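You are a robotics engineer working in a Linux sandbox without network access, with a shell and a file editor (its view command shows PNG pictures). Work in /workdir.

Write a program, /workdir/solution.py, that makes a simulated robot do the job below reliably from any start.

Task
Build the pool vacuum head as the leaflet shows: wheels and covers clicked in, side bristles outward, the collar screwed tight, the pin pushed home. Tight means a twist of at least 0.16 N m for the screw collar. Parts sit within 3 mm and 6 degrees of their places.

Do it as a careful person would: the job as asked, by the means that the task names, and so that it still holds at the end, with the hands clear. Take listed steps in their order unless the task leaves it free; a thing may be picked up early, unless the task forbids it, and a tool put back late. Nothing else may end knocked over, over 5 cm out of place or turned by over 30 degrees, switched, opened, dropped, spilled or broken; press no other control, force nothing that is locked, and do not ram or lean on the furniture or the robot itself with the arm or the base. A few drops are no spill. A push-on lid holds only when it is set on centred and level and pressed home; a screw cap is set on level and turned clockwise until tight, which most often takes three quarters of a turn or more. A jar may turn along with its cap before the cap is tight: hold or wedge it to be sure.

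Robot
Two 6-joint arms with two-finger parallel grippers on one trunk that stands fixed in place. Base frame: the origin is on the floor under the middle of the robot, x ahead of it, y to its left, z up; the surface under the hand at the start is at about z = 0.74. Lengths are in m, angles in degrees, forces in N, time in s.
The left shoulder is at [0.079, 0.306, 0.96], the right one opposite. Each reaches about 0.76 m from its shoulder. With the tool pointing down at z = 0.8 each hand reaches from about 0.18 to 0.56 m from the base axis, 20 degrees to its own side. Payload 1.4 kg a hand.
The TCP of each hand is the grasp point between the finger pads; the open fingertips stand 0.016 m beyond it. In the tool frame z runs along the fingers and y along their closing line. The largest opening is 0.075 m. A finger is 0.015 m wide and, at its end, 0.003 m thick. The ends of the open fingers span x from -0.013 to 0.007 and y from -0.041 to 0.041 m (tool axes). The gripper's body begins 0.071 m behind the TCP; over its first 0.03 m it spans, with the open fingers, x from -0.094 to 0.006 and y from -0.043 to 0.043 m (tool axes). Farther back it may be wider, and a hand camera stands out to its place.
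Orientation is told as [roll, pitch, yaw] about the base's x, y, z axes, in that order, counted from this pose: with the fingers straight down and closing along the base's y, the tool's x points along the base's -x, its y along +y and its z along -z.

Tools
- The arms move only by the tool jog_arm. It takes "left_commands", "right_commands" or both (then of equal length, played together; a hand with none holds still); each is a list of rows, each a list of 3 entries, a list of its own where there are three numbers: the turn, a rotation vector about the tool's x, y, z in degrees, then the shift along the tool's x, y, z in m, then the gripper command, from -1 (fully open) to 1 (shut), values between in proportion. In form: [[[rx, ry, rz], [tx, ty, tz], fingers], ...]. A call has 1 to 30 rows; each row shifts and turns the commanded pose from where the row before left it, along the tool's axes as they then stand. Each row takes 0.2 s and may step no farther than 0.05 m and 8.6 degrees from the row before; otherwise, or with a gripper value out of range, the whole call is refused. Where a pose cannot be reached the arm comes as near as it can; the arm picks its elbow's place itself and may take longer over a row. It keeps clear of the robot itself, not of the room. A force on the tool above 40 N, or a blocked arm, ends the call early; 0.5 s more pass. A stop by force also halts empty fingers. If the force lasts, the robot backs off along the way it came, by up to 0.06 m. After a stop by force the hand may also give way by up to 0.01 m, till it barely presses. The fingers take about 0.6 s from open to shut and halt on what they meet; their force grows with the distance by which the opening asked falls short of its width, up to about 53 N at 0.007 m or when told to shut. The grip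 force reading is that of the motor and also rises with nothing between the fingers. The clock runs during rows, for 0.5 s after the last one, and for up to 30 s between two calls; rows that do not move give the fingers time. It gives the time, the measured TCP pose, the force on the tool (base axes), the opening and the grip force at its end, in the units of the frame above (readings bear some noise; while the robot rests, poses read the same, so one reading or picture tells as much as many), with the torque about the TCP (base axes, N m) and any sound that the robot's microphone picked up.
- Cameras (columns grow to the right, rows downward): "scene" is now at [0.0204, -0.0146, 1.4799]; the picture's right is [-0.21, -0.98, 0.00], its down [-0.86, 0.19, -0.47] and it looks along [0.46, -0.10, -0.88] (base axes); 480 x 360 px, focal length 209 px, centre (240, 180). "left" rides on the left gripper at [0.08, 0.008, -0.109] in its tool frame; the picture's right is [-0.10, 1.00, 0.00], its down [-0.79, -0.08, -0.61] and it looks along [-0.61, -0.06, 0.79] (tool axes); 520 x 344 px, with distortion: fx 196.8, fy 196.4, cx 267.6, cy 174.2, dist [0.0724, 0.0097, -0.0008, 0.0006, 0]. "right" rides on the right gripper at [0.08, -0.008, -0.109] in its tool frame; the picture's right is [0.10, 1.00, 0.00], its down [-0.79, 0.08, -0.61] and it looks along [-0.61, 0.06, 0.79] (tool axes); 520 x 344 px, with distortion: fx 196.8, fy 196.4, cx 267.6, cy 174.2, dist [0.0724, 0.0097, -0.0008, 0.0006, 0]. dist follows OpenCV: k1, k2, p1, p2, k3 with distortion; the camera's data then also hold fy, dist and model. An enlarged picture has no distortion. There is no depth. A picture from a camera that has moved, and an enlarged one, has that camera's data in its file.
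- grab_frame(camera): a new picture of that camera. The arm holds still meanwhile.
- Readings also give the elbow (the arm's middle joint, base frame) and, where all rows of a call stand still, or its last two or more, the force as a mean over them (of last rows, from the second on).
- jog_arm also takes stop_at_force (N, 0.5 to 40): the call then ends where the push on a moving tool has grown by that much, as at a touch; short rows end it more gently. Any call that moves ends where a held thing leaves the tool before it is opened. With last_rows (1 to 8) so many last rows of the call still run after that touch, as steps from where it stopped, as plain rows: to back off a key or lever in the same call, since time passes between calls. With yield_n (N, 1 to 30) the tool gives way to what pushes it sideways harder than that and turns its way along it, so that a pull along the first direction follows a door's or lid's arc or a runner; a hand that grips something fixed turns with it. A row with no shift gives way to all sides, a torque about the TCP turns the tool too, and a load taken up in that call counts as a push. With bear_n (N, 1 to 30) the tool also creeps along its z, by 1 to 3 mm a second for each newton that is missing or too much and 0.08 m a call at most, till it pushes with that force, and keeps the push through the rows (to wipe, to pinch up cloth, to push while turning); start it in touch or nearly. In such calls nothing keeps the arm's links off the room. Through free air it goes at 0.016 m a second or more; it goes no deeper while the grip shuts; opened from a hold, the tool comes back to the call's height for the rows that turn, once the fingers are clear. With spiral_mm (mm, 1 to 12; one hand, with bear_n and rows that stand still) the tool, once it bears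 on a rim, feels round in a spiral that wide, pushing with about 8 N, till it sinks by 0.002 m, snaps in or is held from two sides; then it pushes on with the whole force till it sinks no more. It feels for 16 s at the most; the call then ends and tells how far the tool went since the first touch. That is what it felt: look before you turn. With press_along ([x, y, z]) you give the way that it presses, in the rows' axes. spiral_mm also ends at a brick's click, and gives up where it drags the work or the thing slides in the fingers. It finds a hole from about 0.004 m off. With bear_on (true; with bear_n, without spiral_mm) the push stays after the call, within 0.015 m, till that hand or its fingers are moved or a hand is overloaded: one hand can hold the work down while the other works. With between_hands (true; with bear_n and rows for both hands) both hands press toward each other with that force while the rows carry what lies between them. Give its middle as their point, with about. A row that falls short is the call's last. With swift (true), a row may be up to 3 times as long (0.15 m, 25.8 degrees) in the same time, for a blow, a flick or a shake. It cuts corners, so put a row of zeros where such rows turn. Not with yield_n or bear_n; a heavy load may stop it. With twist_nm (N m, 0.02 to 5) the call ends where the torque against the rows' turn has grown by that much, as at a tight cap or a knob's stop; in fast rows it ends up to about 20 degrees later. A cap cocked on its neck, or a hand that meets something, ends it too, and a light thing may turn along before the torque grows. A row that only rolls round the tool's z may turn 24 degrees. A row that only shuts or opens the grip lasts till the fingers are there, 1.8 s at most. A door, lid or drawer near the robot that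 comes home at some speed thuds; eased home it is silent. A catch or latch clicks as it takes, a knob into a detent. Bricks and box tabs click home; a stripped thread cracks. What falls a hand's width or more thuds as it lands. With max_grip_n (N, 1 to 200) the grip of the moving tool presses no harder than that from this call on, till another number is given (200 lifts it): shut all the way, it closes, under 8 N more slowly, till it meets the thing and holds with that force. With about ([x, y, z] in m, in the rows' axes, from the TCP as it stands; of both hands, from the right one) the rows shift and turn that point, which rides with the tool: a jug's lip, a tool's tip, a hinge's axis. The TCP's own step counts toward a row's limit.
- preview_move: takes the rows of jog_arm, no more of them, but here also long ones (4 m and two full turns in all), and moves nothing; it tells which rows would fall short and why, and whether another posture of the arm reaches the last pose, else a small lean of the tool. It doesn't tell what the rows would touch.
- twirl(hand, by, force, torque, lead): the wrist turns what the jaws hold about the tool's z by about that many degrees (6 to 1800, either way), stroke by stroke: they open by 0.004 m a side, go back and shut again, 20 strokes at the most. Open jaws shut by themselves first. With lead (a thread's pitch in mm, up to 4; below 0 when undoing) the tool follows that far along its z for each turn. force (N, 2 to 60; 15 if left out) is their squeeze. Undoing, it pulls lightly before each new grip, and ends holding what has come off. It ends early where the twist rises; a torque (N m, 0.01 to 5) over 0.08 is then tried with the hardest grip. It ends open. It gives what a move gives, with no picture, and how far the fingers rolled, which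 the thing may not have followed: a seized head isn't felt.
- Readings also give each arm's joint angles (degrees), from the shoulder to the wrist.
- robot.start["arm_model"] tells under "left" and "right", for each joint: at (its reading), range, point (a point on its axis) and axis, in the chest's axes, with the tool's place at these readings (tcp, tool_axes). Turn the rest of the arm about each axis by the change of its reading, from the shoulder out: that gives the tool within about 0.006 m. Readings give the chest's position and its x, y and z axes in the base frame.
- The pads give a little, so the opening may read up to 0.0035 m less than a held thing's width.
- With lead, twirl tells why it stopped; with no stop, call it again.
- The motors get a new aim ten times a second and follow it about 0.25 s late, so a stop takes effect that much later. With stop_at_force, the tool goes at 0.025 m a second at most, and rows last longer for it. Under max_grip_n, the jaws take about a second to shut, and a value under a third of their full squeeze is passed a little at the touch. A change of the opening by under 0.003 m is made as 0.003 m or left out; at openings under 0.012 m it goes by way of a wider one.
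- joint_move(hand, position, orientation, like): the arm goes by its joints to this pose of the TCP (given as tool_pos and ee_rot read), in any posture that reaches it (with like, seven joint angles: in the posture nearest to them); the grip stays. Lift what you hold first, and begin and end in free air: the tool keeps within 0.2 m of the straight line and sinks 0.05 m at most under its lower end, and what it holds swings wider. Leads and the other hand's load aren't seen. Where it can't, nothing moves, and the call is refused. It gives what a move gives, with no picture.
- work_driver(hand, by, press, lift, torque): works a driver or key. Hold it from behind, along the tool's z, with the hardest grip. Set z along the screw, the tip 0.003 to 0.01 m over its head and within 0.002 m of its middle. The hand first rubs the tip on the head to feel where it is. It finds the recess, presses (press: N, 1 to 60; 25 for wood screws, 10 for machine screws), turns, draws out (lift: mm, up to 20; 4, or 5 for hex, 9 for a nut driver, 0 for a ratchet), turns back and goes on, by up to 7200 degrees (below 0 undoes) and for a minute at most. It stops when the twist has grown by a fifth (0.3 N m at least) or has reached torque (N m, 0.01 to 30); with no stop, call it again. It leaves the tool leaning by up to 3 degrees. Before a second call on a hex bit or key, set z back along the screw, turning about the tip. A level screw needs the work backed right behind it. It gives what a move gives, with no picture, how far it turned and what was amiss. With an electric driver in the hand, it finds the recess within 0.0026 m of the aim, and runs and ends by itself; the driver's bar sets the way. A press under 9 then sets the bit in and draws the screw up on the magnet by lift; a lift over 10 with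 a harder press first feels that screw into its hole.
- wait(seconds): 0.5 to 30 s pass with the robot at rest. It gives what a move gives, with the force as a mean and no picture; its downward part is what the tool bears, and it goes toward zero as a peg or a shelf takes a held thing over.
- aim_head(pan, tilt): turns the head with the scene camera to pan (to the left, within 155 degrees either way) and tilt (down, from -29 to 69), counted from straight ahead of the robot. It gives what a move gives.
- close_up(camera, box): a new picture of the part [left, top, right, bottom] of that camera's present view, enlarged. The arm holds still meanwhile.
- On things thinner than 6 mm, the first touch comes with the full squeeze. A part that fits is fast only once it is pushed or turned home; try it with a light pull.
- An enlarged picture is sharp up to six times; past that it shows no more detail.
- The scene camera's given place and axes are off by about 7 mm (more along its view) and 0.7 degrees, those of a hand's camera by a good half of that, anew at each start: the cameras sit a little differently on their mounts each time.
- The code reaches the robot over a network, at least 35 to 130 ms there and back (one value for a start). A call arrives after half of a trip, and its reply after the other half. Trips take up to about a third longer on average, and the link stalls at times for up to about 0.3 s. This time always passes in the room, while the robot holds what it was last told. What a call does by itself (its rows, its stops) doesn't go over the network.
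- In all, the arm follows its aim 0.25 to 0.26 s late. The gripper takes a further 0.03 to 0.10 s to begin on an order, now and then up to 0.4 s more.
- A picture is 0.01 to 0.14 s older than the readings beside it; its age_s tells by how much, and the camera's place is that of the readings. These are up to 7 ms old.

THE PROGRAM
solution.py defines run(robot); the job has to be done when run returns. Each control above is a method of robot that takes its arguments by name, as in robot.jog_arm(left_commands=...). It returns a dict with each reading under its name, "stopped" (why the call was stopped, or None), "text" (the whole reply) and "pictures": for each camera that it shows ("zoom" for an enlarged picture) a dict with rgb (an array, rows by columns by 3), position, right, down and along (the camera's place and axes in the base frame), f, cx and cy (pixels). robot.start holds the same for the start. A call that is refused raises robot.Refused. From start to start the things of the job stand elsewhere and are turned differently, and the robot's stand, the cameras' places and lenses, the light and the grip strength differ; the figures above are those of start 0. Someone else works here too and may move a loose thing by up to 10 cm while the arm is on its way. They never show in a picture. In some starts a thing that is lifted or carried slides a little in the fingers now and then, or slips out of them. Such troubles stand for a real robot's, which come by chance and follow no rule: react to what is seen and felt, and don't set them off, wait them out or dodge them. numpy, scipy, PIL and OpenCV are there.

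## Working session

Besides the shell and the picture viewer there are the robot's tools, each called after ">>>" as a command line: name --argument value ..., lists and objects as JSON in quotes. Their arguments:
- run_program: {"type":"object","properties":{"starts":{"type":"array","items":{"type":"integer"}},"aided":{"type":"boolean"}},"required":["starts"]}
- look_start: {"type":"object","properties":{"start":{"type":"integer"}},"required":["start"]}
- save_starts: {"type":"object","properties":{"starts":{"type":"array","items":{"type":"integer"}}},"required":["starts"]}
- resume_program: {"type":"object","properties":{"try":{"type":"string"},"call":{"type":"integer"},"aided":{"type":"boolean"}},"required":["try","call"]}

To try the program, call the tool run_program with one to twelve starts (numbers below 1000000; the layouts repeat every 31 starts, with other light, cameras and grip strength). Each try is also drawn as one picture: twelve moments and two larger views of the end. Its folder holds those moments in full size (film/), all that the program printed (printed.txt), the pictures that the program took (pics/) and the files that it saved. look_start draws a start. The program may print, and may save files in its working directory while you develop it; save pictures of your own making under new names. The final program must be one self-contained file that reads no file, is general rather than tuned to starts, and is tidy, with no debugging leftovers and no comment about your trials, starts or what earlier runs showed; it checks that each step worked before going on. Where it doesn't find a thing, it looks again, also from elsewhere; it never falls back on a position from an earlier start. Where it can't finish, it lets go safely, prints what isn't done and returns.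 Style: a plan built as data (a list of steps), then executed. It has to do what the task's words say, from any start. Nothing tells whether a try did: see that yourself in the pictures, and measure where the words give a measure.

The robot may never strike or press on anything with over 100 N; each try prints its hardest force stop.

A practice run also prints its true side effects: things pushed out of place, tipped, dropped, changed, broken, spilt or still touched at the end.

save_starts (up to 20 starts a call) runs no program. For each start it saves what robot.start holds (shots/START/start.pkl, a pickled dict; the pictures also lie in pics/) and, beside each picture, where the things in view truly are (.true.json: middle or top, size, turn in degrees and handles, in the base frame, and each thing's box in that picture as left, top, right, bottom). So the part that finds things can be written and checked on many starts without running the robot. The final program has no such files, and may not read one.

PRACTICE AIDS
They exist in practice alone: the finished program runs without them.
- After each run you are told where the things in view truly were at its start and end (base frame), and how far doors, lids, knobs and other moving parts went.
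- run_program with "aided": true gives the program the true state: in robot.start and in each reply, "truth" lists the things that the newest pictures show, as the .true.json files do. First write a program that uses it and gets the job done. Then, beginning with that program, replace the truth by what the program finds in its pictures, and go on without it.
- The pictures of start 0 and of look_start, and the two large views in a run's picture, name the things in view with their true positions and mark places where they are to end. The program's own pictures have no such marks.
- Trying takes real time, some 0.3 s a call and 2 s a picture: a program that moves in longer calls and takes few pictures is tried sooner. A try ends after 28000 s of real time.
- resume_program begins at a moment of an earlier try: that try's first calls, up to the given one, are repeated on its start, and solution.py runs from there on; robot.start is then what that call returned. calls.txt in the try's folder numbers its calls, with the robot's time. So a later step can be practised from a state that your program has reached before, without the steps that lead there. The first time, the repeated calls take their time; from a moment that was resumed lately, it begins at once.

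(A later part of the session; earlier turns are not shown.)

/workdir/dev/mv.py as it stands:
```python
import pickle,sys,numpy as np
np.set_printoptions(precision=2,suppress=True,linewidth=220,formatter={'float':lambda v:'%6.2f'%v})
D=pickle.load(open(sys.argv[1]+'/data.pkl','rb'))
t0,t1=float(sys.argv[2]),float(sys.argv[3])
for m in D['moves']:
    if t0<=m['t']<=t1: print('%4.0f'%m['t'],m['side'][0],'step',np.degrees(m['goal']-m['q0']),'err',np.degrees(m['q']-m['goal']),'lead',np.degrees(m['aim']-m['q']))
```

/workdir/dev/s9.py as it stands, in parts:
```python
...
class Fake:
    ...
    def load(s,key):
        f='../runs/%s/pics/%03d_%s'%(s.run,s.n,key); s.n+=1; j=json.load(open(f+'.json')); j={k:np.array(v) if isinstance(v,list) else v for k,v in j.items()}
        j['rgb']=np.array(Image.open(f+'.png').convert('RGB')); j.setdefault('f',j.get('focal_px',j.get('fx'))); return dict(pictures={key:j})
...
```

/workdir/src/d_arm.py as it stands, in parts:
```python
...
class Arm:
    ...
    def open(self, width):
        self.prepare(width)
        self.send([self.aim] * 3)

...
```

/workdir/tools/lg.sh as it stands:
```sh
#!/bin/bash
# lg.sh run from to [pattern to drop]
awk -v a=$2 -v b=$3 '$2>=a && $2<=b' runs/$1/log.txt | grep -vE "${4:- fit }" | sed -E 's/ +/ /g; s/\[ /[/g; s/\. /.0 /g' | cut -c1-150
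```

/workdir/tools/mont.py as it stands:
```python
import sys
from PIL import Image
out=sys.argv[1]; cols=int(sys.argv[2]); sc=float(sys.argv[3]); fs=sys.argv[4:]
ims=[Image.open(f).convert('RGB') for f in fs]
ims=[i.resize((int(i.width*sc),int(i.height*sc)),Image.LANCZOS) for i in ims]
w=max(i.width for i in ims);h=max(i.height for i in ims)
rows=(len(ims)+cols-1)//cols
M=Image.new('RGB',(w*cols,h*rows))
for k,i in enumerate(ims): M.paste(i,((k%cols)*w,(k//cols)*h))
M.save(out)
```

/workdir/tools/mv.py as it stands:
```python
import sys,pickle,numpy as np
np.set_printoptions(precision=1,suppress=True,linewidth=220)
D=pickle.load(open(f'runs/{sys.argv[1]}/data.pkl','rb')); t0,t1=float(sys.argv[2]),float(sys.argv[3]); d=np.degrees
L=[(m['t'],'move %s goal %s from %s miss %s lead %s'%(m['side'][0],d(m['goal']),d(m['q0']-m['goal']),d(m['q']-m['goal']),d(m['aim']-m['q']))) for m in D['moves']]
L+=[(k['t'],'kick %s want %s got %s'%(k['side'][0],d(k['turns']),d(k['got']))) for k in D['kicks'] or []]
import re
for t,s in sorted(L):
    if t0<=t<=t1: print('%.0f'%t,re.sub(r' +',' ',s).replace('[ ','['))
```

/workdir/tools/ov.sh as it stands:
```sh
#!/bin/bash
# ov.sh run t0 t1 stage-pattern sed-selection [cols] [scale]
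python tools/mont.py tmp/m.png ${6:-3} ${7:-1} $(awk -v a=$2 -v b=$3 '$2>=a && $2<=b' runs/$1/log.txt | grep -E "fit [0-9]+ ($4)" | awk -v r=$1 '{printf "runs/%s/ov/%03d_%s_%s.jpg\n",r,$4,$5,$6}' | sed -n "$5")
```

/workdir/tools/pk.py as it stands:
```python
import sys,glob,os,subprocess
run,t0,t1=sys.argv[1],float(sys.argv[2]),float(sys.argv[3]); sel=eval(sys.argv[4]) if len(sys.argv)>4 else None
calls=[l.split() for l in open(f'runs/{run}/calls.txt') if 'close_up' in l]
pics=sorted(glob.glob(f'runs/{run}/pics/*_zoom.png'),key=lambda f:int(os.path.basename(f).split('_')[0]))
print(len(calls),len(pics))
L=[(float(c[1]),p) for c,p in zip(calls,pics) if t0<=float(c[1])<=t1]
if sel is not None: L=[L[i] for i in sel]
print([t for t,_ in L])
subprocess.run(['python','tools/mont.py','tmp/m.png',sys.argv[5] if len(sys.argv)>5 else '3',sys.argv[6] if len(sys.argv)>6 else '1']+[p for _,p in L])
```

```bash
cd /workdir; for x in "196 310" "196 1020" "204 708" "194 505" "190 996"; do set -- $x; echo "== $1 $2"; tools/lg.sh 027_start$1 $(($2-28)) $2 "glimpse|standing" | tail -7; python tools/mv.py 027_start$1 $(($2-22)) $(($2+1)) | tail -7; done
```

```text
== 196 310
 141 296 fit 31 inspect wheel [1.5, 0.56] [643.5 125.7 760.3]
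 141 296 take wheel left 5.1 at [643.5 125.7 760.3] w 0.0141 q [14.4 66.6 49.4 35.7 75.4 -28.0 ]
 143 299 fit 32 inspect wheel [1.12, 0.45] [641.4 123.5 761.3]
 145 301 fit 33 inspect wheel [1.1, 0.58] [643.7 123.5 760.9]
 151 310 trim 5 [0.0 12.8 0.0 17.2 -1.9 0.5]
 151 310 TROUBLE Trouble('something holds the hand back') 
301 move l goal [14.7 66. 50.4 35.3 75.2 -28.7] from [-0.7 -0.8 -4.2 5.8 0.4 0.4] miss [-0.3 0.6 0.4 0.3 -0.2 -0.2] lead [0.8 1.6 0.1 -1.1 -0.7 -0.7]
304 move l goal [14.4 67.1 48.4 36.3 75. -28.1] from [0. -0.4 2.5 -0.8 0. -0.7] miss [-0. -0.1 -0.4 0. 0. -0.2] lead [0. 2.1 -1.6 1.2 -0. 1.1]
305 kick l want [0. 0.4 0. 0. -0. 0. ] got [-0.1 0.2 -0.7 0.3 0. -0.1]
306 kick l want [0. 0.5 0. 0. -0. 0. ] got [-0.1 -0.1 -0.4 0.1 -0. 0. ]
308 kick l want [0. 0.8 0. 0. -0. 0. ] got [0.2 0.7 -0.4 0.1 -0. 0.1]
309 kick l want [0. 0.3 0. 0. -0. 0. ] got [-0.2 0.6 -1. -0.1 -0. -0. ]
310 kick l want [0. 0.2 0. 0. -0. 0. ] got [0. 0.2 -3. 0.7 -0. -0.1]
== 196 1020
 587 1000 STEP 8 fit the weight no.0 4 real 1645 cpu 123
 591 1007 fit 165 inspect weight [1.79, 0.39] [631.9 327.5 747.7]
 591 1007 take weight left 8.3 at [631.9 327.5 747.7] w 0.0536 q [-1.7 69.9 44.3 43.8 95.4 11.7]
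 593 1010 fit 166 inspect weight [1.79, 0.45] [631.7 328.0 749.2]
 595 1012 fit 167 inspect weight [1.93, 0.47] [632.5 328.3 749.8]
 600 1020 trim 4 [0.0 16.0 0.0 9.9 -0.2 -0.2]
 600 1020 TROUBLE Trouble('something holds the hand back') 
1010 move l goal [-2. 68.6 42.3 47.1 95.4 11.7] from [0. -1.6 -1.9 3.1 -0.4 -0.5] miss [-0.1 -0.6 2.3 -1.2 -0.2 -0.2] lead [0.1 2.6 -1. -0. 1. 1.1]
1012 move l goal [-2. 67.9 47.9 41. 94.7 10.4] from [0. 0. -3.3 4.9 0.5 1. ] miss [-0. 0.3 0.3 0.4 -0.2 -0.1] lead [0. -0.4 0.3 -1.2 -0.9 -0.7]
1015 move l goal [-2.1 74.2 34.8 50.8 94.5 10.6] from [0. -6. 13.3 -9.3 0. -0.3] miss [0. 0.8 -1.1 0.8 0. 0.1] lead [-0. 1.4 -0.4 0.5 -0.2 0.8]
1016 kick l want [0. -0.3 0. -0. -0. -0. ] got [-0. -0.2 0.1 -0.1 0.1 0.1]
1018 kick l want [0. -0.2 0. -0. -0. -0. ] got [0.1 -0.4 -0.9 0.5 -0. -0.1]
1019 kick l want [0. 0.7 0. 0. 0. -0. ] got [-0. 1.9 -2.9 1.1 -0. -0. ]
1020 kick l want [0. 0.2 0. 0. 0. -0. ] got [-0.1 0.3 -3.6 1.2 -0. 0. ]
== 204 708
 430 683 fit 147 inspect weight [1.7, 0.4] [629.7 333.3 749.1]
 430 683 take weight left 2.8 at [629.7 333.3 749.1] w 0.0296 q [-3.6 73.2 37.2 48.9 92.9 0.5]
 432 686 fit 148 inspect weight [1.91, 0.52] [628.9 335.8 747.7]
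 434 688 fit 149 inspect weight [1.95, 0.52] [629.3 336.1 747.9]
 447 708 trim 11 [0.0 13.5 0.0 13.1 0.8 -0.0 ]
 447 708 TROUBLE Trouble('something holds the hand back') 
698 kick l want [0. 0.3 0. 0. 0. -0. ] got [0.2 0.1 -0. -0. 0. 0.1]
699 kick l want [0. 0.2 0. 0. 0. -0. ] got [-0.3 -0.1 0.1 -0.3 -0.1 -0.1]
701 kick l want [0. 0.2 0. 0. 0. 0. ] got [-0.1 0.2 1.4 -0.8 -0. -0. ]
702 kick l want [0. -0.6 0. 0. 0. 0. ] got [0.1 -2.5 2.3 -0.8 0. 0.1]
704 kick l want [0. 0.7 0. 0. 0. 0. ] got [-0. 0.5 -1.7 0.3 -0.1 -0. ]
706 kick l want [0. 1. 0. 0. 0. 0.] got [-0.1 0.8 -2.5 0.4 0. 0. ]
708 move l goal [-3.8 72.7 38.2 45.3 93.5 0.3] from [0. -1.3 0. 0. 0. 0. ] miss [0.1 -0.8 -0.8 0. 0. 0. ] lead [-0.1 2.2 0.3 -0.2 -0.1 -0.1]
== 194 505
 274 486 fit 75 inspect wheel [1.51, 0.6] [387.5 382.4 755.5]
 274 486 take wheel left 4.8 at [387.5 382.4 755.5] w 0.0141 q [-39.5 39.7 142.9 -34.5 43.4 49.6]
 276 490 fit 76 inspect wheel [1.3, 0.55] [387.4 383.6 755.4]
 278 492 fit 77 inspect wheel [1.45, 0.65] [390.4 382.3 755.1]
 287 505 trim 9 [0.0 5.9 0.0 -15.4 -5.7 0.5]
 287 505 TROUBLE Trouble('something holds the hand back') 
497 kick l want [0. 0.5 0. -0. -0. -0. ] got [-0. 0.1 0. -0.3 -0.2 -0. ]
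498 kick l want [0. 0.5 0. -0. -0. -0. ] got [-0.2 0.2 -0. -0.2 -0.3 0. ]
500 kick l want [0. 0.7 0. -0. -0. -0. ] got [-0.1 0.1 0. -0.3 -0.2 0.1]
501 kick l want [0. 0.8 0. -0. -0. -0. ] got [-0. 0.3 -0. -0.4 -0.5 -0. ]
503 kick l want [0. 0.5 0. -0. -0. -0. ] got [-0.2 0.3 0. -0.6 -0.5 -0.1]
504 kick l want [0. 0.7 0. -0. -0. -0. ] got [-0.2 0.5 0. -0.8 -0.6 0. ]
505 kick l want [0. 0.8 0. -0. -0. 0. ] got [-0.3 0.6 -0. -0.9 -0.9 -0. ]
== 190 996
 600 974 fit 196 inspect cover [2.45, 0.65] [652.1 -487.7 747.8]
 600 974 take cover right 4.2 at [652.1 -487.7 747.8] w 0.0368 q [-17.3 74.1 38.4 32.9 90.6 2.4]
 602 978 fit 197 inspect cover [2.45, 0.65] [656.0 -488.8 747.9]
 604 980 fit 198 inspect cover [2.33, 0.61] [657.2 -489.6 748.2]
 614 996 trim 10 [0.0 17.6 0.0 17.8 0.3 -0.2]
 614 996 TROUBLE Trouble('something holds the hand back') 
986 kick r want [0. 0.4 0. 0. 0. -0. ] got [0. -0.1 -1.7 -0.2 0.1 0. ]
987 kick r want [0. 1.1 0. 0. 0. -0. ] got [-0. 1.3 -0.3 0.4 -0. -0. ]
989 move r goal [-17.3 77.1 32.1 36.2 91. 2.4] from [0. 0. 0. -1.8 0. 0. ] miss [0. -0.6 0.3 -0.9 0.1 0. ] lead [-0. 0.3 -0.8 2.3 -0.1 0. ]
991 kick r want [0. 0.4 0. 0. 0. -0. ] got [-0. 0.8 -3.7 1.3 -0.1 -0. ]
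993 move r goal [-17.3 78.6 28.6 36.6 91. 2.4] from [0. -1.2 0. 0. 0. 0. ] miss [0. 0. -0.3 0.2 0.1 0.1] lead [-0. 2.1 -0.2 -0.2 -0. 0. ]
994 kick r want [0. 0.2 0. 0. 0. -0. ] got [-0. 0.1 -0.7 0.2 -0. -0. ]
996 kick r want [0. 0.3 0. 0. 0. -0. ] got [0. -0.1 -2.9 0.5 -0. 0. ]
```

```bash
cd /workdir; python - <<'E'
import sys,pickle,glob,numpy as np
np.set_printoptions(precision=1,suppress=True,linewidth=220)
d=np.degrees; K=[];M=[]
for f in sorted(glob.glob('runs/02[357]_*/data.pkl')):
    try: D=pickle.load(open(f,'rb'))
    except Exception as e: print(f,e); continue
    K+=[dict(k,f=f[5:17]) for k in D.get('kicks') or []]; M+=[dict(m,f=f[5:17]) for m in D['moves']]
pickle.dump((K,M),open('/tmp/km.pkl','wb'))
K2=[k for k in K if k['turns'][1]!=0 and k['turns'][2]==0]
q3=np.array([d(k['q'][2]) for k in K2]); g=np.array([d(k['got']) for k in K2]); w=np.array([d(k['turns'][1]) for k in K2])
for a in range(20,150,10):
  for s in (1,-1):
    m=(q3>=a)&(q3<a+10)&(w*s>0)
    if m.sum(): print(a,s,m.sum(),'J3 got pct',np.percentile(g[m,2],[2,10,50,90,98]),'J4',np.percentile(g[m,3],[2,10,50,90,98]))
E
```

```text
20 1 2 J3 got pct [-2.8 -2.6 -1.8 -1.  -0.8] J4 [0.2 0.2 0.4 0.5 0.5]
20 -1 1 J3 got pct [1.5 1.5 1.5 1.5 1.5] J4 [0. 0. 0. 0. 0.]
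30 1 20 J3 got pct [-3.7 -2.9 -0.1  0.5  1.2] J4 [-0.6 -0.3  0.1  1.1  1.3]
30 -1 29 J3 got pct [-0.6  0.   0.5  1.1  1.4] J4 [-0.7 -0.5 -0.2  0.2  0.4]
40 1 51 J3 got pct [-3.  -1.2 -0.3  0.3  1. ] J4 [-0.3 -0.2  0.   0.4  0.7]
40 -1 38 J3 got pct [-0.8 -0.2  0.2  0.7  1.4] J4 [-0.8 -0.4 -0.   0.2  0.3]
50 1 86 J3 got pct [-0.6 -0.3 -0.   0.3  1.1] J4 [-0.3 -0.1  0.   0.2  0.2]
50 -1 75 J3 got pct [-0.9 -0.2  0.   0.4  1.3] J4 [-0.4 -0.2  0.   0.1  0.3]
60 1 87 J3 got pct [-0.5 -0.2  0.   0.2  0.5] J4 [-0.2 -0.1  0.   0.2  0.2]
60 -1 51 J3 got pct [-0.2 -0.1 -0.   0.2  0.3] J4 [-0.2 -0.1  0.   0.1  0.2]
70 1 40 J3 got pct [-0.3 -0.1 -0.   0.1  0.1] J4 [-0.2 -0.1  0.   0.1  0.2]
70 -1 24 J3 got pct [-0.2 -0.1 -0.   0.1  0.1] J4 [-0.2 -0.1 -0.   0.1  0.1]
80 1 105 J3 got pct [-0.2 -0.2 -0.   0.1  0.2] J4 [-0.2 -0.1  0.   0.1  0.3]
80 -1 78 J3 got pct [-0.3 -0.1 -0.   0.1  0.2] J4 [-0.2 -0.1  0.   0.1  0.2]
90 1 45 J3 got pct [-0.3 -0.1 -0.   0.1  0.1] J4 [-0.1 -0.1  0.   0.1  0.2]
90 -1 47 J3 got pct [-0.2 -0.1 -0.   0.1  0.1] J4 [-0.2 -0.1  0.   0.1  0.2]
100 1 30 J3 got pct [-0.1 -0.1  0.   0.1  0.2] J4 [-0.2 -0.1  0.   0.1  0.2]
100 -1 52 J3 got pct [-0.1 -0.1 -0.   0.1  0.1] J4 [-0.2 -0.1 -0.   0.1  0.2]
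110 1 32 J3 got pct [-0.1 -0.1  0.   0.1  0.1] J4 [-0.2 -0.1 -0.   0.2  0.3]
110 -1 35 J3 got pct [-0.2 -0.1  0.   0.1  0.1] J4 [-0.1 -0.1 -0.   0.1  0.2]
120 1 16 J3 got pct [-0.2 -0.1  0.   0.1  0.1] J4 [-0.1 -0.1  0.   0.1  0.2]
120 -1 29 J3 got pct [-0.1 -0.1 -0.   0.1  0.1] J4 [-0.2 -0.2 -0.   0.1  0.1]
130 1 11 J3 got pct [-0.1 -0.   0.   0.1  0.1] J4 [-0.2 -0.1 -0.1  0.   0.1]
130 -1 11 J3 got pct [-0.1 -0.1 -0.   0.   0. ] J4 [-0.  -0.   0.   0.1  0.1]
140 1 8 J3 got pct [-0. -0.  0.  0.  0.] J4 [-0.9 -0.8 -0.4 -0.2 -0.2]
```

```bash
cd /workdir; tools/lg.sh 027_start191 800 1000 "glimpse|standing|fit [0-9]+ held" | head -60; python tools/mv.py 027_start191 815 890 | head -30
```

```text
 491 802 GATE 5 aim [0.0 0.] BLOCKED farther -0.3
 495 807 trim 1 [0.0 11.8 0.0 -14.9 -23.0 4.0 ]
 497 810 INSIST
 500 812 GATE 5 aim [0.6 0.6] BLOCKED farther -0.2
 504 817 trim 1 [0.0 14.8 0.0 -11.0 -25.9 2.1]
 506 820 INSIST
 509 823 held 0.54 [1.6 -0.1 -0.2 0.1 13.5 -0.0 ] w 29.5
 509 823 GATE 5 aim [-0.8 -0.8] BLOCKED farther -0.2
 513 846 KEYS {'the left forearm leant on something, up to 30 N': ''}
 514 847 KEYS {'the left forearm leant on something, up to 27 N': ''}
 515 850 KEYS {'the left forearm leant on something, up to 31 N': '', 'hardest press of base, trunk or arm so far': '31 N'}
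 516 851 KEYS {'the left forearm leant on something, up to 26 N': ''}
 516 851 TROUBLE Halted('the left forearm leant on something, up to 30 N') 
 517 854 KEYS {'the left forearm leant on something, up to 11 N': ''}
 518 855 place False [274.0 197.1 782.9] q [14.4 16.7 136.2 29.3 91.6 72.2]
 522 866 held 0.40 [-8.9 -0.4 8.3 -0.3 -20.1 0.5] w 29.5
 530 879 fit 182 inspect weight [1.21, 0.44] [248.2 195.6 761.3]
 530 879 take weight left 7.2 at [248.2 195.6 761.3] w 0.0296 q [-3.0 45.7 116.1 51.0 63.2 36.5]
 532 882 fit 183 inspect weight [1.66, 0.49] [247.9 196.2 762.3]
 534 884 fit 184 inspect weight [0.85, 0.34] [246.9 195.2 759.7]
 536 888 trim 1 [0.0 6.9 0.0 -16.6 0.7 -1.4]
 536 888 TROUBLE Trouble('something holds the hand back') 
 542 898 fit 185 inspect weight [1.15, 0.44] [246.8 194.7 764.2]
 542 898 take weight left 10.7 at [246.8 194.7 764.2] w 0.0296 q [-3.5 48.3 113.7 54.3 61.4 32.9]
 544 900 fit 186 inspect weight [1.16, 0.44] [247.4 195.1 763.4]
 546 903 fit 187 inspect weight [0.92, 0.43] [248.0 196.0 759.6]
 548 907 trim 1 [0.0 2.3 0.0 -18.5 3.4 0.2]
 548 907 TROUBLE Trouble('something holds the hand back') 
 554 916 fit 188 inspect weight [1.17, 0.44] [246.9 194.7 766.1]
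 554 916 take weight left 14.2 at [246.9 194.7 766.1] w 0.0296 q [-3.0 48.4 112.7 55.5 61.6 31.1]
 556 918 fit 189 inspect weight [1.47, 0.4] [247.7 195.3 764.2]
 558 921 fit 190 inspect weight [0.99, 0.44] [247.8 196.1 759.9]
 560 925 trim 1 [0.0 10.8 0.0 -26.2 -3.9 -3.3]
 560 925 TROUBLE Trouble('something holds the hand back') 
 566 935 fit 191 inspect weight [0.91, 0.18] [244.5 192.1 760.8]
 566 935 TROUBLE Lost('the weight is not where it was') 
 579 946 overview 0.40 [-67.9 -15.5 1.0 -0.2 0.1 19.5]
 583 965 sweep [0.6 -0.1 0.8] ['weight']
 587 976 sweep [0.6 -0.1 0.7] ['weight']
 590 982 sweep [0.6 -0.4 0.7] ['weight']
 593 987 sweep [0.3 -0.4 0.7] ['weight']
 596 992 sweep [0.3 -0.2 0.7] ['weight']
815 move l goal [-2.1 52.2 95.4 42.4 25. -101. ] from [0.6 -2. -2. 7.3 -1.4 -1.8] miss [0.6 -2.7 -0.6 3.7 -1.4 0.7] lead [-1.9 4.3 2.4 -6.3 0.9 -0.8]
817 move l goal [-1.5 51.5 94.8 46.1 23.6 -100.2] from [0. -2. 0. 0. 0. 0.] miss [0. -2.1 0.1 -0.1 -0.1 0.1] lead [-0.4 3.7 1.2 -1.7 -1.1 -1.9]
820 move l goal [-1.5 53.5 95. 46. 23.5 -100.2] from [0. -4.1 0. 0. 0. 0. ] miss [0. -3.9 -0.2 0.3 0. -0.1] lead [-0.4 5.5 1.6 -1.9 -1.2 -1.7]
860 move l goal [-6.2 66.9 67.7 84.3 25.8 111.3] from [0. 1.3 0. -1. 0. 0. ] miss [-0. 0.3 0.7 -1.1 0.2 -1.2] lead [-0.3 -2.9 0.6 1. -1.4 -1.1]
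864 move l goal [14.3 7.6 131.4 43.4 91.6 72.1] from [-20.6 59.7 -62.9 39.8 -65.6 38. ] miss [-0.3 -0.1 1.3 -1.8 0.1 -2.4] lead [0.9 -1.9 0.8 -1.5 0.6 -0.8]
866 move l goal [14.5 13.3 134.9 34.1 91.7 72.2] from [-0.4 -5.8 -2.3 7.5 0. -2.5] miss [-0.2 -2.4 -0.5 3.8 -0.4 -1.8] lead [1. 3.9 2. -6.4 0.4 1.4]
870 move l goal [3.5 25.8 130.2 35.1 73.7 60.6] from [10.7 -14.9 4.2 2.8 17.6 9.8] miss [-1.9 -1.6 -0.5 5.3 -5. -1. ] lead [0.7 4.3 1.2 -8. 3.7 -1.2]
875 move l goal [1.3 17.3 127.6 49.5 68.3 58.8] from [0. 6.9 2.6 -9.5 0. 0. ] miss [-0.1 0. 1.6 -1.9 0. -0.4] lead [-0.1 -1.6 -1. 1.4 0.4 -0.9]
879 move l goal [-2.7 28.7 123. 54.4 57.3 50.2] from [3.9 -11.4 6.2 -6.8 11. 8.1] miss [-0.6 2. 1.6 -2. 0.9 -1.6] lead [-0.7 1. -0.8 1.3 -1.1 -0.7]
882 move l goal [-3.2 37.7 116.3 58.9 63.2 36.5] from [0. -7. 8.3 -6.5 -5. 12.2] miss [-0. 1.1 0.6 -1. 0.1 -0.7] lead [0.1 1.1 -0.7 1.5 0.9 -0.7]
884 move l goal [-3.8 48.6 113.4 54.3 61.7 33.5] from [0.5 -9.8 3.5 3.6 1.5 2.3] miss [-1.1 -1.2 0.3 3.5 -2.1 -1.7] lead [0.3 3. -0.6 -6.9 1.2 0.5]
886 move l goal [-3.6 48.6 113.4 54.3 61.7 33.5] from [-1.3 -1.2 0.3 3.5 -2.1 -1.7] miss [-1.1 -1. -0. 4. -1.8 -1.7] lead [2.1 3.2 -0.4 -7.4 2.8 1.8]
888 move l goal [-4.7 49.4 113.4 58.3 59.9 31.8] from [0. -1.8 0. 0. 0. 0. ] miss [0. -1.7 0. 0.3 -0.5 -0. ] lead [0.3 3.9 0.7 -1.6 0.9 -0.2]
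```

View /workdir/runs/027_start191/film.png

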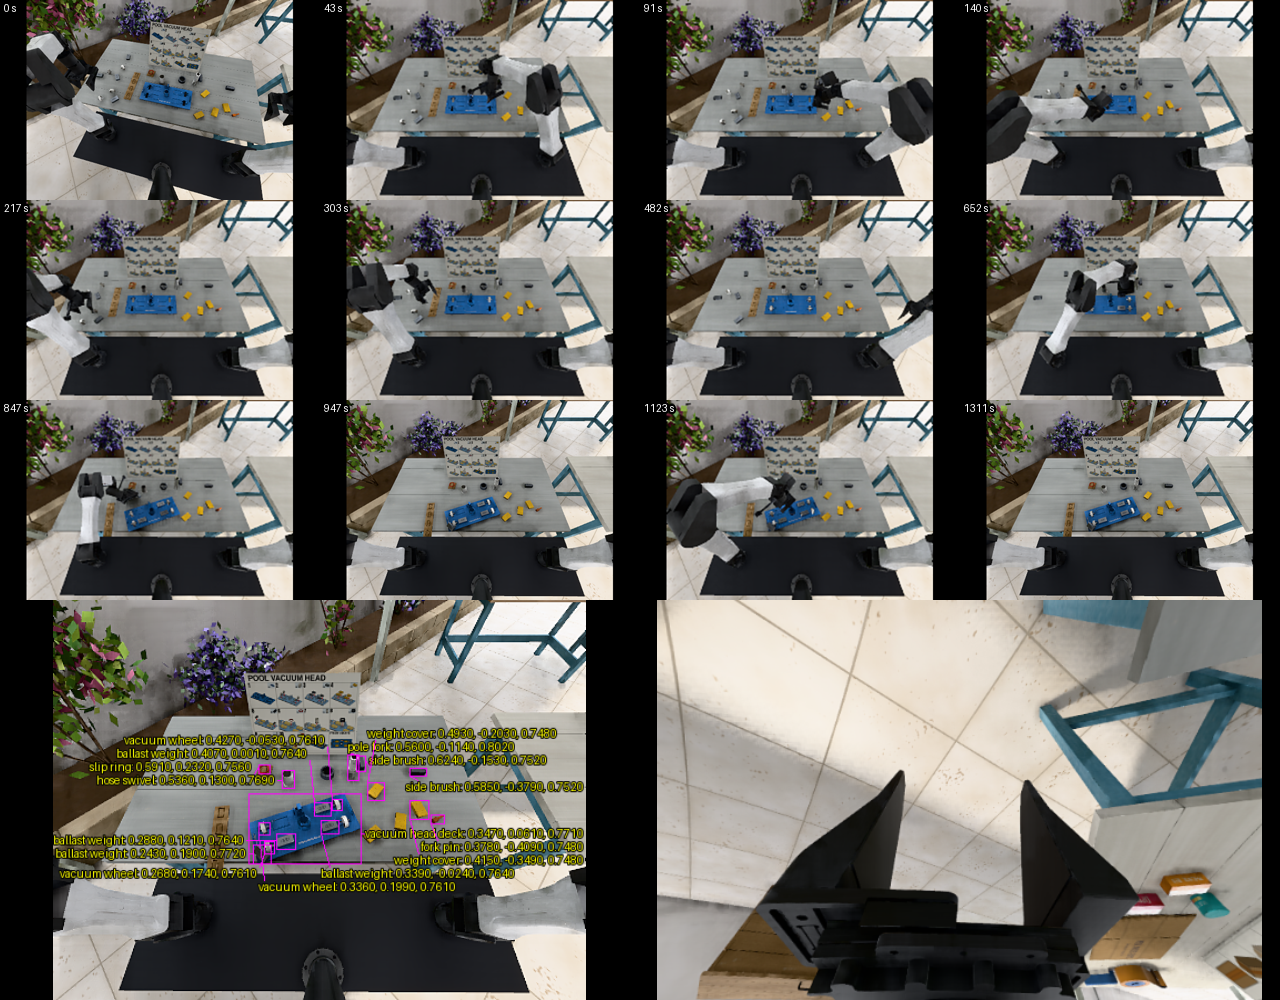

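```bash
cd /workdir; tools/lg.sh 027_start191 700 803 "glimpse|trim" | tail -42; python tools/pk.py 027_start191 735 803
```

```text
 450 748 held 0.68 [1.8 -0.1 1.5 -0.1 5.3 0.4] w 29.5
 450 748 place True [440.9 150.3 778.8] q [4.7 44.3 101.9 29.2 35.2 -83.6]
 455 757 fit 144 held weight 0.67 [437.0 142.1 822.6]
 455 757 standing 58.1 [-3.8 -0.8] [0.2 0.7 -0.0 ]
 458 760 fit 146 held weight 0.83 [443.4 142.8 776.5]
 458 760 standing 12.0 [2.3 -0.9] [-0.2 -1.1 0.1]
 461 764 fit 148 held weight 0.17 [440.8 153.5 763.3]
 461 764 held 0.17 [6.2 0.2 -7.6 0.0 24.8 0.1] w 29.5
 461 764 standing 0.1 [-0.2 13.7] [25.1 -0.1 0.2]
 461 764 INSIST
 464 767 fit 150 held weight 0.12 [441.1 153.4 762.2]
 464 767 held 0.12 [1.0 0.1 0.7 -0.0 -1.7 0.0 ] w 29.5
 464 767 standing -1.2 [-0.1 13.4] [23.4 -0.2 0.2]
 464 767 GATE 5 aim [0.0 0.] BLOCKED farther -0.9
 467 771 fit 152 held weight 0.27 [442.1 156.7 772.8]
 467 771 held 0.27 [2.3 -0.6 1.9 -0.4 -4.4 -0.4] w 29.5
 467 771 standing 10.3 [-0.1 12.6] [6.7 2.1 -0.1]
 470 776 fit 154 held weight 0.34 [442.0 153.1 771.6]
 470 776 held 0.34 [0.2 0.0 3.6 0.5 6.3 -0.3] w 29.5
 470 776 standing 8.9 [0.8 10.9] [13.1 3.3 -0.4]
 470 776 INSIST
 473 780 fit 156 held weight 0.26 [442.2 153.1 772.1]
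 473 780 held 0.26 [0.1 0.2 0.1 -0.3 -0.1 0.9] w 29.5
 473 780 standing 8.4 [0.7 10.6] [13.1 2.4 -0.6]
 473 780 GATE 5 aim [0.0 0.] BLOCKED farther -0.7
 476 783 fit 158 held weight 0.48 [436.5 162.2 772.2]
 476 783 standing 9.7 [-6.2 18.0 ] [12.9 1.2 -3.4]
 479 788 fit 160 held weight 0.47 [435.7 161.3 772.4]
 479 788 standing 10.0 [-6.0 18.1] [12.9 1.7 -3.5]
 479 788 INSIST
 482 791 fit 162 held weight 0.48 [435.1 161.1 773.5]
 482 791 standing 9.9 [-6.4 17.7] [13.2 1.6 -3.7]
 482 791 GATE 5 aim [0.0 0.] BLOCKED farther -0.5
 485 794 fit 164 held weight 0.45 [436.2 162.0 771.9]
 485 794 standing 9.8 [-6.4 17.7] [13.6 1.1 -3.7]
 488 799 fit 166 held weight 0.48 [435.4 160.6 770.8]
 488 799 held 0.48 [1.6 0.1 1.3 -0.0 -3.1 0.2] w 29.5
 488 799 standing 8.0 [-6.7 17.0 ] [10.4 1.3 -3.9]
 488 799 INSIST
 491 802 fit 168 held weight 0.42 [434.9 160.4 771.5]
 491 802 standing 7.8 [-7.1 16.8] [10.6 1.5 -4.0 ]
 491 802 GATE 5 aim [0.0 0.] BLOCKED farther -0.3
265 265
[735.8, 738.0, 748.6, 757.3, 757.4, 760.2, 760.3, 764.3, 767.3, 770.8, 770.9, 776.5, 779.9, 783.2, 783.3, 788.6, 791.1, 793.7, 793.8, 799.0, 801.6]
```

```bash
cd /workdir; tools/lg.sh 027_start191 660 750 "glimpse|trim|standing|fit [0-9]+ held" | tail -16;  python tools/mv.py 027_start191 745 772; tools/ov.sh 027_start191 745 784 held 1,6p
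```

```text
 414 697 grip 29.6 29.6 46.3
 416 700 held 0.65 [-0.9 -0.2 -0.5 1.3 1.7 0.7] w 29.6
 416 700 place True [368.7 144.5 779.7] q [22.5 30.0 115.0 29.0 72.2 -67.6]
 429 718 GATE 5 aim [0.0 0.] passed
 430 720 press 6 [-0.1 0.7 7.0 ]
 435 725 fit 138 seated weight 0.62 [368.3 141.6 763.1]
 435 725 SEATED weight 0.62 0.65 [-0.5 0.2 -0.8 -0.6 -0.3 -0.0 ] [-0.6 1.5 0.3] 
 435 725 STATE 07
 435 725 STEP 8 fit the weight no.0 4 real 1184 cpu 96
 439 733 fit 139 inspect weight [1.94, 0.5] [705.3 466.0 748.6]
 439 733 take weight left 15.3 at [705.3 466.0 748.6] w 0.0296 q [-14.9 77.6 42.4 11.1 88.4 -3.8]
 441 736 fit 140 inspect weight [1.92, 0.54] [705.5 465.9 749.4]
 443 738 fit 141 inspect weight [2.02, 0.62] [705.7 465.3 749.4]
 448 747 grip 29.5 29.6 45.5
 450 748 held 0.68 [1.8 -0.1 1.5 -0.1 5.3 0.4] w 29.5
 450 748 place True [440.9 150.3 778.8] q [4.7 44.3 101.9 29.2 35.2 -83.6]
748 move l goal [-14.8 75.4 40.7 15.7 88.2 -4.9] from [0. 2.8 0. -2.9 0. 0. ] miss [0. 0.3 -0.4 0. 0. 0. ] lead [0. -4.2 -0.5 -0.9 0. -0.1]
751 move l goal [-14.8 73.5 39.2 19. 88.2 -4.9] from [0. 2.2 1.1 -3.3 0. 0. ] miss [0. -0.1 -1.3 -0.1 0. 0. ] lead [0. -4. -1.3 -0.8 -0. -0.1]
756 move l goal [4.6 36.3 99.6 39.6 35.2 -83.6] from [-19.4 37.1 -61.7 -20.6 53. 78.7] miss [0.1 -0.3 0.5 0.1 0.3 0.1] lead [0.7 -2.6 0.4 1.1 -2.5 -0.9]
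760 move l goal [4.7 42.1 102.2 29.7 35.5 -83.5] from [0. -6. -2. 9.9 0. 0. ] miss [-0. 0.1 0. 0.1 0. -0.1] lead [0. 0.9 0.6 -1.9 -1.4 -0. ]
762 kick l want [0. 0. 0. -0.2 0.3 -0. ] got [0. -0. 0.1 -0.5 0.4 0.1]
764 move l goal [4.7 44.3 102.4 29.4 35.9 -83.4] from [0. -2.2 0. 0. 0. 0. ] miss [-0. -0.3 -0.1 -0.4 -0.2 0. ] lead [0. 1.3 -0.3 0.1 -1.2 -0.1]
771 move l goal [-1. 52.3 97.6 35.7 25. -96.4] from [5.7 -8.4 4.7 -6.8 10.7 13. ] miss [0.9 -3.6 -1. 4.1 -1.6 3.5] lead [-1.6 4.6 -0.3 -2.6 -1. -4.4]
```

View /workdir/tmp/m.png

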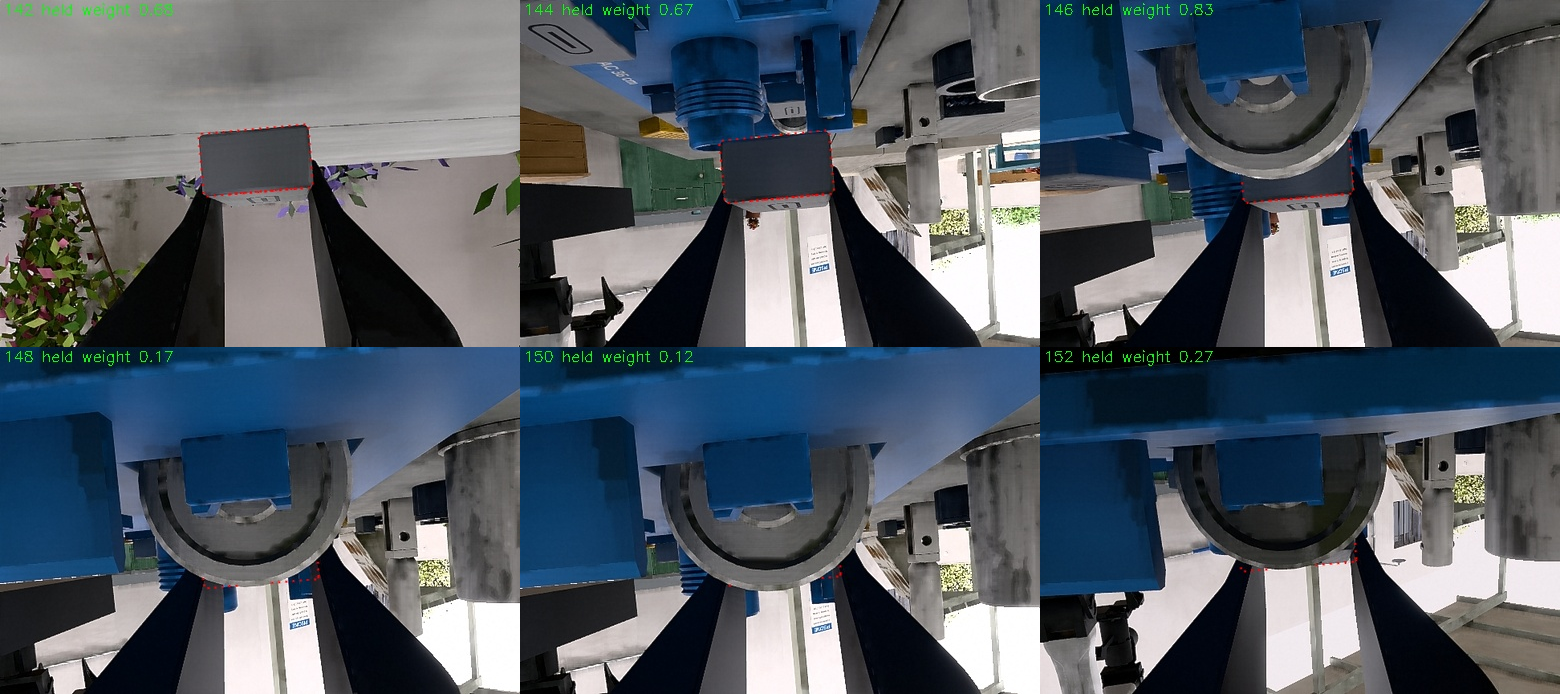

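```bash
cd /workdir; tools/lg.sh 027_start190 1440 1830 "glimpse|trim|fit [0-9]+ held|KEYS" | grep -A200 "STEP 15" | head -75
```

```text
(no output)
```

```bash
cd /workdir; grep -E "STEP 1[4-6]" runs/027_start190/log.txt; tools/lg.sh 027_start190 1300 1830 "glimpse|trim|fit [0-9]+ held|KEYS|INSIST" | grep -A200 "take ring" | head -70
```

```text
 829  1292 STEP 14 fit the brush no. 2 real 2272 cpu 125
 870  1352 STEP 15 fit the ring real 2393 cpu 130
 889 1385 take ring left 2.8 at [598.1 93.4 757.4] w 0.043000000000000003 q [22.8 62.0 60.4 26.9 101.2 19.0 ]
 891 1387 fit 300 inspect ring [2.38, 0.65] [598.2 93.1 757.1]
 893 1389 fit 301 inspect ring [2.3, 0.58] [597.8 93.3 757.2]
 898 1398 grip 42.0 43.0 12.8
 900 1400 held 0.44 [0.0 0.0 -0.3 -0.1 0.3 -0.1] w 42.0
 900 1400 place True [440.8 -34.5 808.5] q [36.2 52.7 67.0 47.4 62.3 -68.5]
 905 1408 standing 31.1 [1.2 0.7] [1.1 -0.4 -0.2]
 908 1411 standing 18.7 [0.4 -2.7] [-0.3 -0.6 -0.4]
 913 1418 held 0.41 [-0.0 0.2 -0.7 0.1 9.4 -0.1] w 42.0
 913 1418 standing 11.3 [0.5 0.3] [9.6 -2.6 -0.4]
 916 1422 held 0.37 [0.4 0.1 -0.6 0.3 2.8 -0.3] w 42.0
 916 1422 standing 9.4 [0.8 2.4] [12.8 -3.0 -0.3]
 916 1422 GATE 12.9 aim [0.0 0.] BLOCKED farther 0.8
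 919 1425 held 0.39 [0.5 0.1 -0.4 -0.4 1.6 0.4] w 42.0
 919 1425 standing 20.2 [2.6 -0.5] [0.9 -1.9 -0.3]
 923 1431 held 0.46 [-3.1 -0.1 -2.4 0.6 8.8 -0.7] w 41.6
 923 1431 standing 14.9 [0.6 -1.1] [9.7 -2.5 -0.3]
 926 1434 standing 15.0 [0.7 -1.1] [9.9 -2.0 -0.2]
 926 1434 GATE 12.9 aim [0.0 0.] BLOCKED farther 0.6
 929 1437 held 0.53 [-4.0 -0.1 -4.2 1.5 -2.2 -1.9] w 41.6
 929 1437 standing 25.7 [2.9 -0.4] [-1.7 1.9 -0.8]
 935 1446 held 0.37 [3.0 -0.5 2.1 -0.6 1.4 0.6] w 41.6
 935 1446 standing 17.2 [0.1 -1.8] [-1.9 2.1 -0.9]
 938 1451 standing 17.1 [-0.0 -1.3] [-2.3 1.9 -0.9]
 938 1451 GATE 12.9 aim [-0.2 0.4] BLOCKED farther 0.6
 941 1454 held 0.36 [-0.1 -0.1 -0.1 -1.6 0.1 2.0 ] w 41.6
 941 1454 standing 21.7 [1.3 -3.4] [-1.2 -3.1 -0.7]
 946 1461 held 0.31 [-0.5 -0.0 -1.0 -0.0 -1.0 0.0 ] w 41.6
 946 1461 standing 17.5 [-0.7 -1.0 ] [-1.6 -2.1 -0.2]
 949 1464 standing 17.8 [-0.6 -1.0 ] [-1.2 -1.3 -0.1]
 949 1464 GATE 12.9 aim [0.4 0.6] BLOCKED farther 0.6
 954 1471 held 0.54 [-5.8 0.0 -0.9 2.0 -1.8 -2.4] w 41.6
 954 1471 standing 22.8 [-1.5 -3.1] [-1.8 2.1 -0.1]
 957 1475 standing 22.7 [-1.9 -2.5] [-2.0 1.8 -0.0 ]
 957 1475 GATE 12.9 aim [-1.0 0.8] BLOCKED farther 0.7
 960 1477 held 0.55 [-2.5 -0.3 -2.3 0.8 -1.3 -0.9] w 41.6
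 960 1477 standing 26.3 [-2.6 -2.3] [-1.9 1.7 -0.3]
 974 1497 held 0.53 [2.9 -0.2 2.0 -0.4 1.4 0.4] w 41.6
 974 1497 standing 21.8 [-2.7 -3.0 ] [-1.9 2.0 -0.2]
 977 1500 standing 21.7 [-2.7 -2.8] [-2.0 1.9 -0.2]
 977 1500 GATE 12.9 aim [1.6 0.2] BLOCKED farther 0.7
 980 1502 held 0.56 [-3.0 0.0 -3.0 0.5 -1.7 -0.6] w 41.6
 980 1502 standing 26.0 [-2.9 -2.4] [-1.9 1.7 -0.6]
 994 1522 held 0.51 [2.1 -1.4 1.9 -0.4 1.1 0.4] w 41.6
 994 1522 standing 22.7 [-4.1 -2.9] [-1.8 1.9 -0.2]
 997 1524 standing 22.6 [-4.8 -2.7] [-1.9 1.7 -0.3]
 997 1524 GATE 12.9 aim [-1.8 0.2] BLOCKED farther 0.8
1000 1527 standing 22.8 [-5.8 -2.5] [-1.8 1.9 -0.5]
1014 1553 held 0.56 [-1.4 -0.7 -1.5 -0.1 -0.9 0.2] w 41.6
1014 1553 standing 24.7 [-6.5 -2.8] [-1.9 1.9 0.2]
1017 1556 standing 24.7 [-7.3 -2.4] [-2.0 1.7 0.4]
1017 1556 GATE 12.9 aim [1.0 1.] BLOCKED farther 0.8
1020 1559 held 0.53 [-1.6 -0.7 -1.8 -0.2 -1.0 0.3] w 41.6
1020 1559 standing 27.0 [-7.6 -0.8] [-1.9 1.6 -0.4]
1034 1578 held 0.50 [1.3 -1.0 0.8 -0.3 0.6 0.3] w 41.6
1034 1578 standing 24.7 [-8.4 -1.4] [-2.1 1.6 -0.2]
1037 1581 standing 24.7 [-9.0 -0.7] [-2.1 1.6 -0.2]
1037 1581 GATE 12.9 aim [2.2 -0.8] BLOCKED farther 0.9
1040 1583 held 0.54 [-2.0 -0.8 -2.2 -0.5 -1.2 0.6] w 41.6
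1040 1583 standing 27.6 [-9.4 -0.7] [-2.0 1.6 -0.5]
1054 1603 standing 27.3 [-10.1 -0.8] [-2.0 1.8 -0.2]
1057 1605 standing 27.3 [-10.2 -0.1] [-2.0 1.7 -0.1]
1057 1605 GATE 12.9 aim [-1.0 1.8] BLOCKED farther 0.9
1060 1608 held 0.51 [-1.8 -0.7 -2.0 -0.6 -1.2 0.7] w 41.6
1060 1608 standing 30.0 [-10.4 -0.3] [-1.9 1.7 -0.5]
1074 1628 held 0.46 [1.8 -0.3 1.8 -0.4 1.0 0.4] w 41.6
1074 1628 standing 22.1 [-11.5 -4.8] [-1.9 2.1 -0.7]
1077 1631 standing 22.0 [-12.1 -4.8] [-2.1 1.8 -0.7]
1077 1631 GATE 12.9 aim [0.8 -2.2] BLOCKED farther 1.0
1080 1633 standing 23.3 [-11.7 -4.8] [-1.8 2.2 -0.9]
```

```bash
cd /workdir; tools/ov.sh 027_start190 1405 1480 held "2p;3p;4p;5p;6p;8p;9p;12p;14p"; python tools/mv.py 027_start190 1408 1440
```

```text
1411 move l goal [36.2 50.7 67.4 48. 61.3 -68.3] from [0. 0. -3.3 4.4 1.1 0. ] miss [0.1 0. -0.1 0.1 -0. 0.1] lead [-0.1 -0.4 0.8 -1.6 -1.1 -0.2]
1413 kick l want [0. -0. 0. 0.1 0.6 0. ] got [-0. -0.1 0.1 -0. 0.8 -0.1]
1414 kick l want [0. -0. 0. 0. -0.2 0. ] got [-0. -0. 0.1 -0.1 -0.3 0.1]
1416 kick l want [0. -0. 0. 0. 0.1 0. ] got [-0. 0. -0.1 0.1 -0. -0. ]
1418 move l goal [36.2 52.3 67.4 48. 61.7 -68.1] from [0. -1.6 0. 0. 0. 0. ] miss [-0. -0.6 -0. -0.2 -0.1 -0.1] lead [0. 2.3 -0. 0.1 0. -0. ]
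1425 move l goal [31.9 47.8 76.7 37.8 49.1 -69.4] from [4.2 4.1 -9.1 9.8 12.9 1.1] miss [-0. -0. 0.1 -0.1 -0. -0.3] lead [-0.5 -2.3 0.6 -1.6 -1.1 -0.7]
1427 kick l want [0. 0. 0. 0. -0.3 0. ] got [0.1 -0. -0. 0.1 -0.4 -0.1]
1428 kick l want [0. 0. 0. -0. 0.2 0. ] got [-0. 0.1 -0.1 0.1 0.1 -0.1]
1431 move l goal [32. 49.7 76.6 38. 48.7 -69.8] from [0. -1.9 0. 0. 0. 0. ] miss [0. -0.7 0.2 -0.7 -0.1 0.1] lead [-0. 2.4 -0.3 0.6 -0. -0.1]
1437 move l goal [28.7 47.4 83.1 28.9 38.6 -70.2] from [3.2 1.6 -6.5 8.7 10. 0.4] miss [-0.1 0.1 -0.1 -0.2 0. -0.2] lead [-0.4 -2.4 0.7 -1.5 -1.2 -0.7]
```

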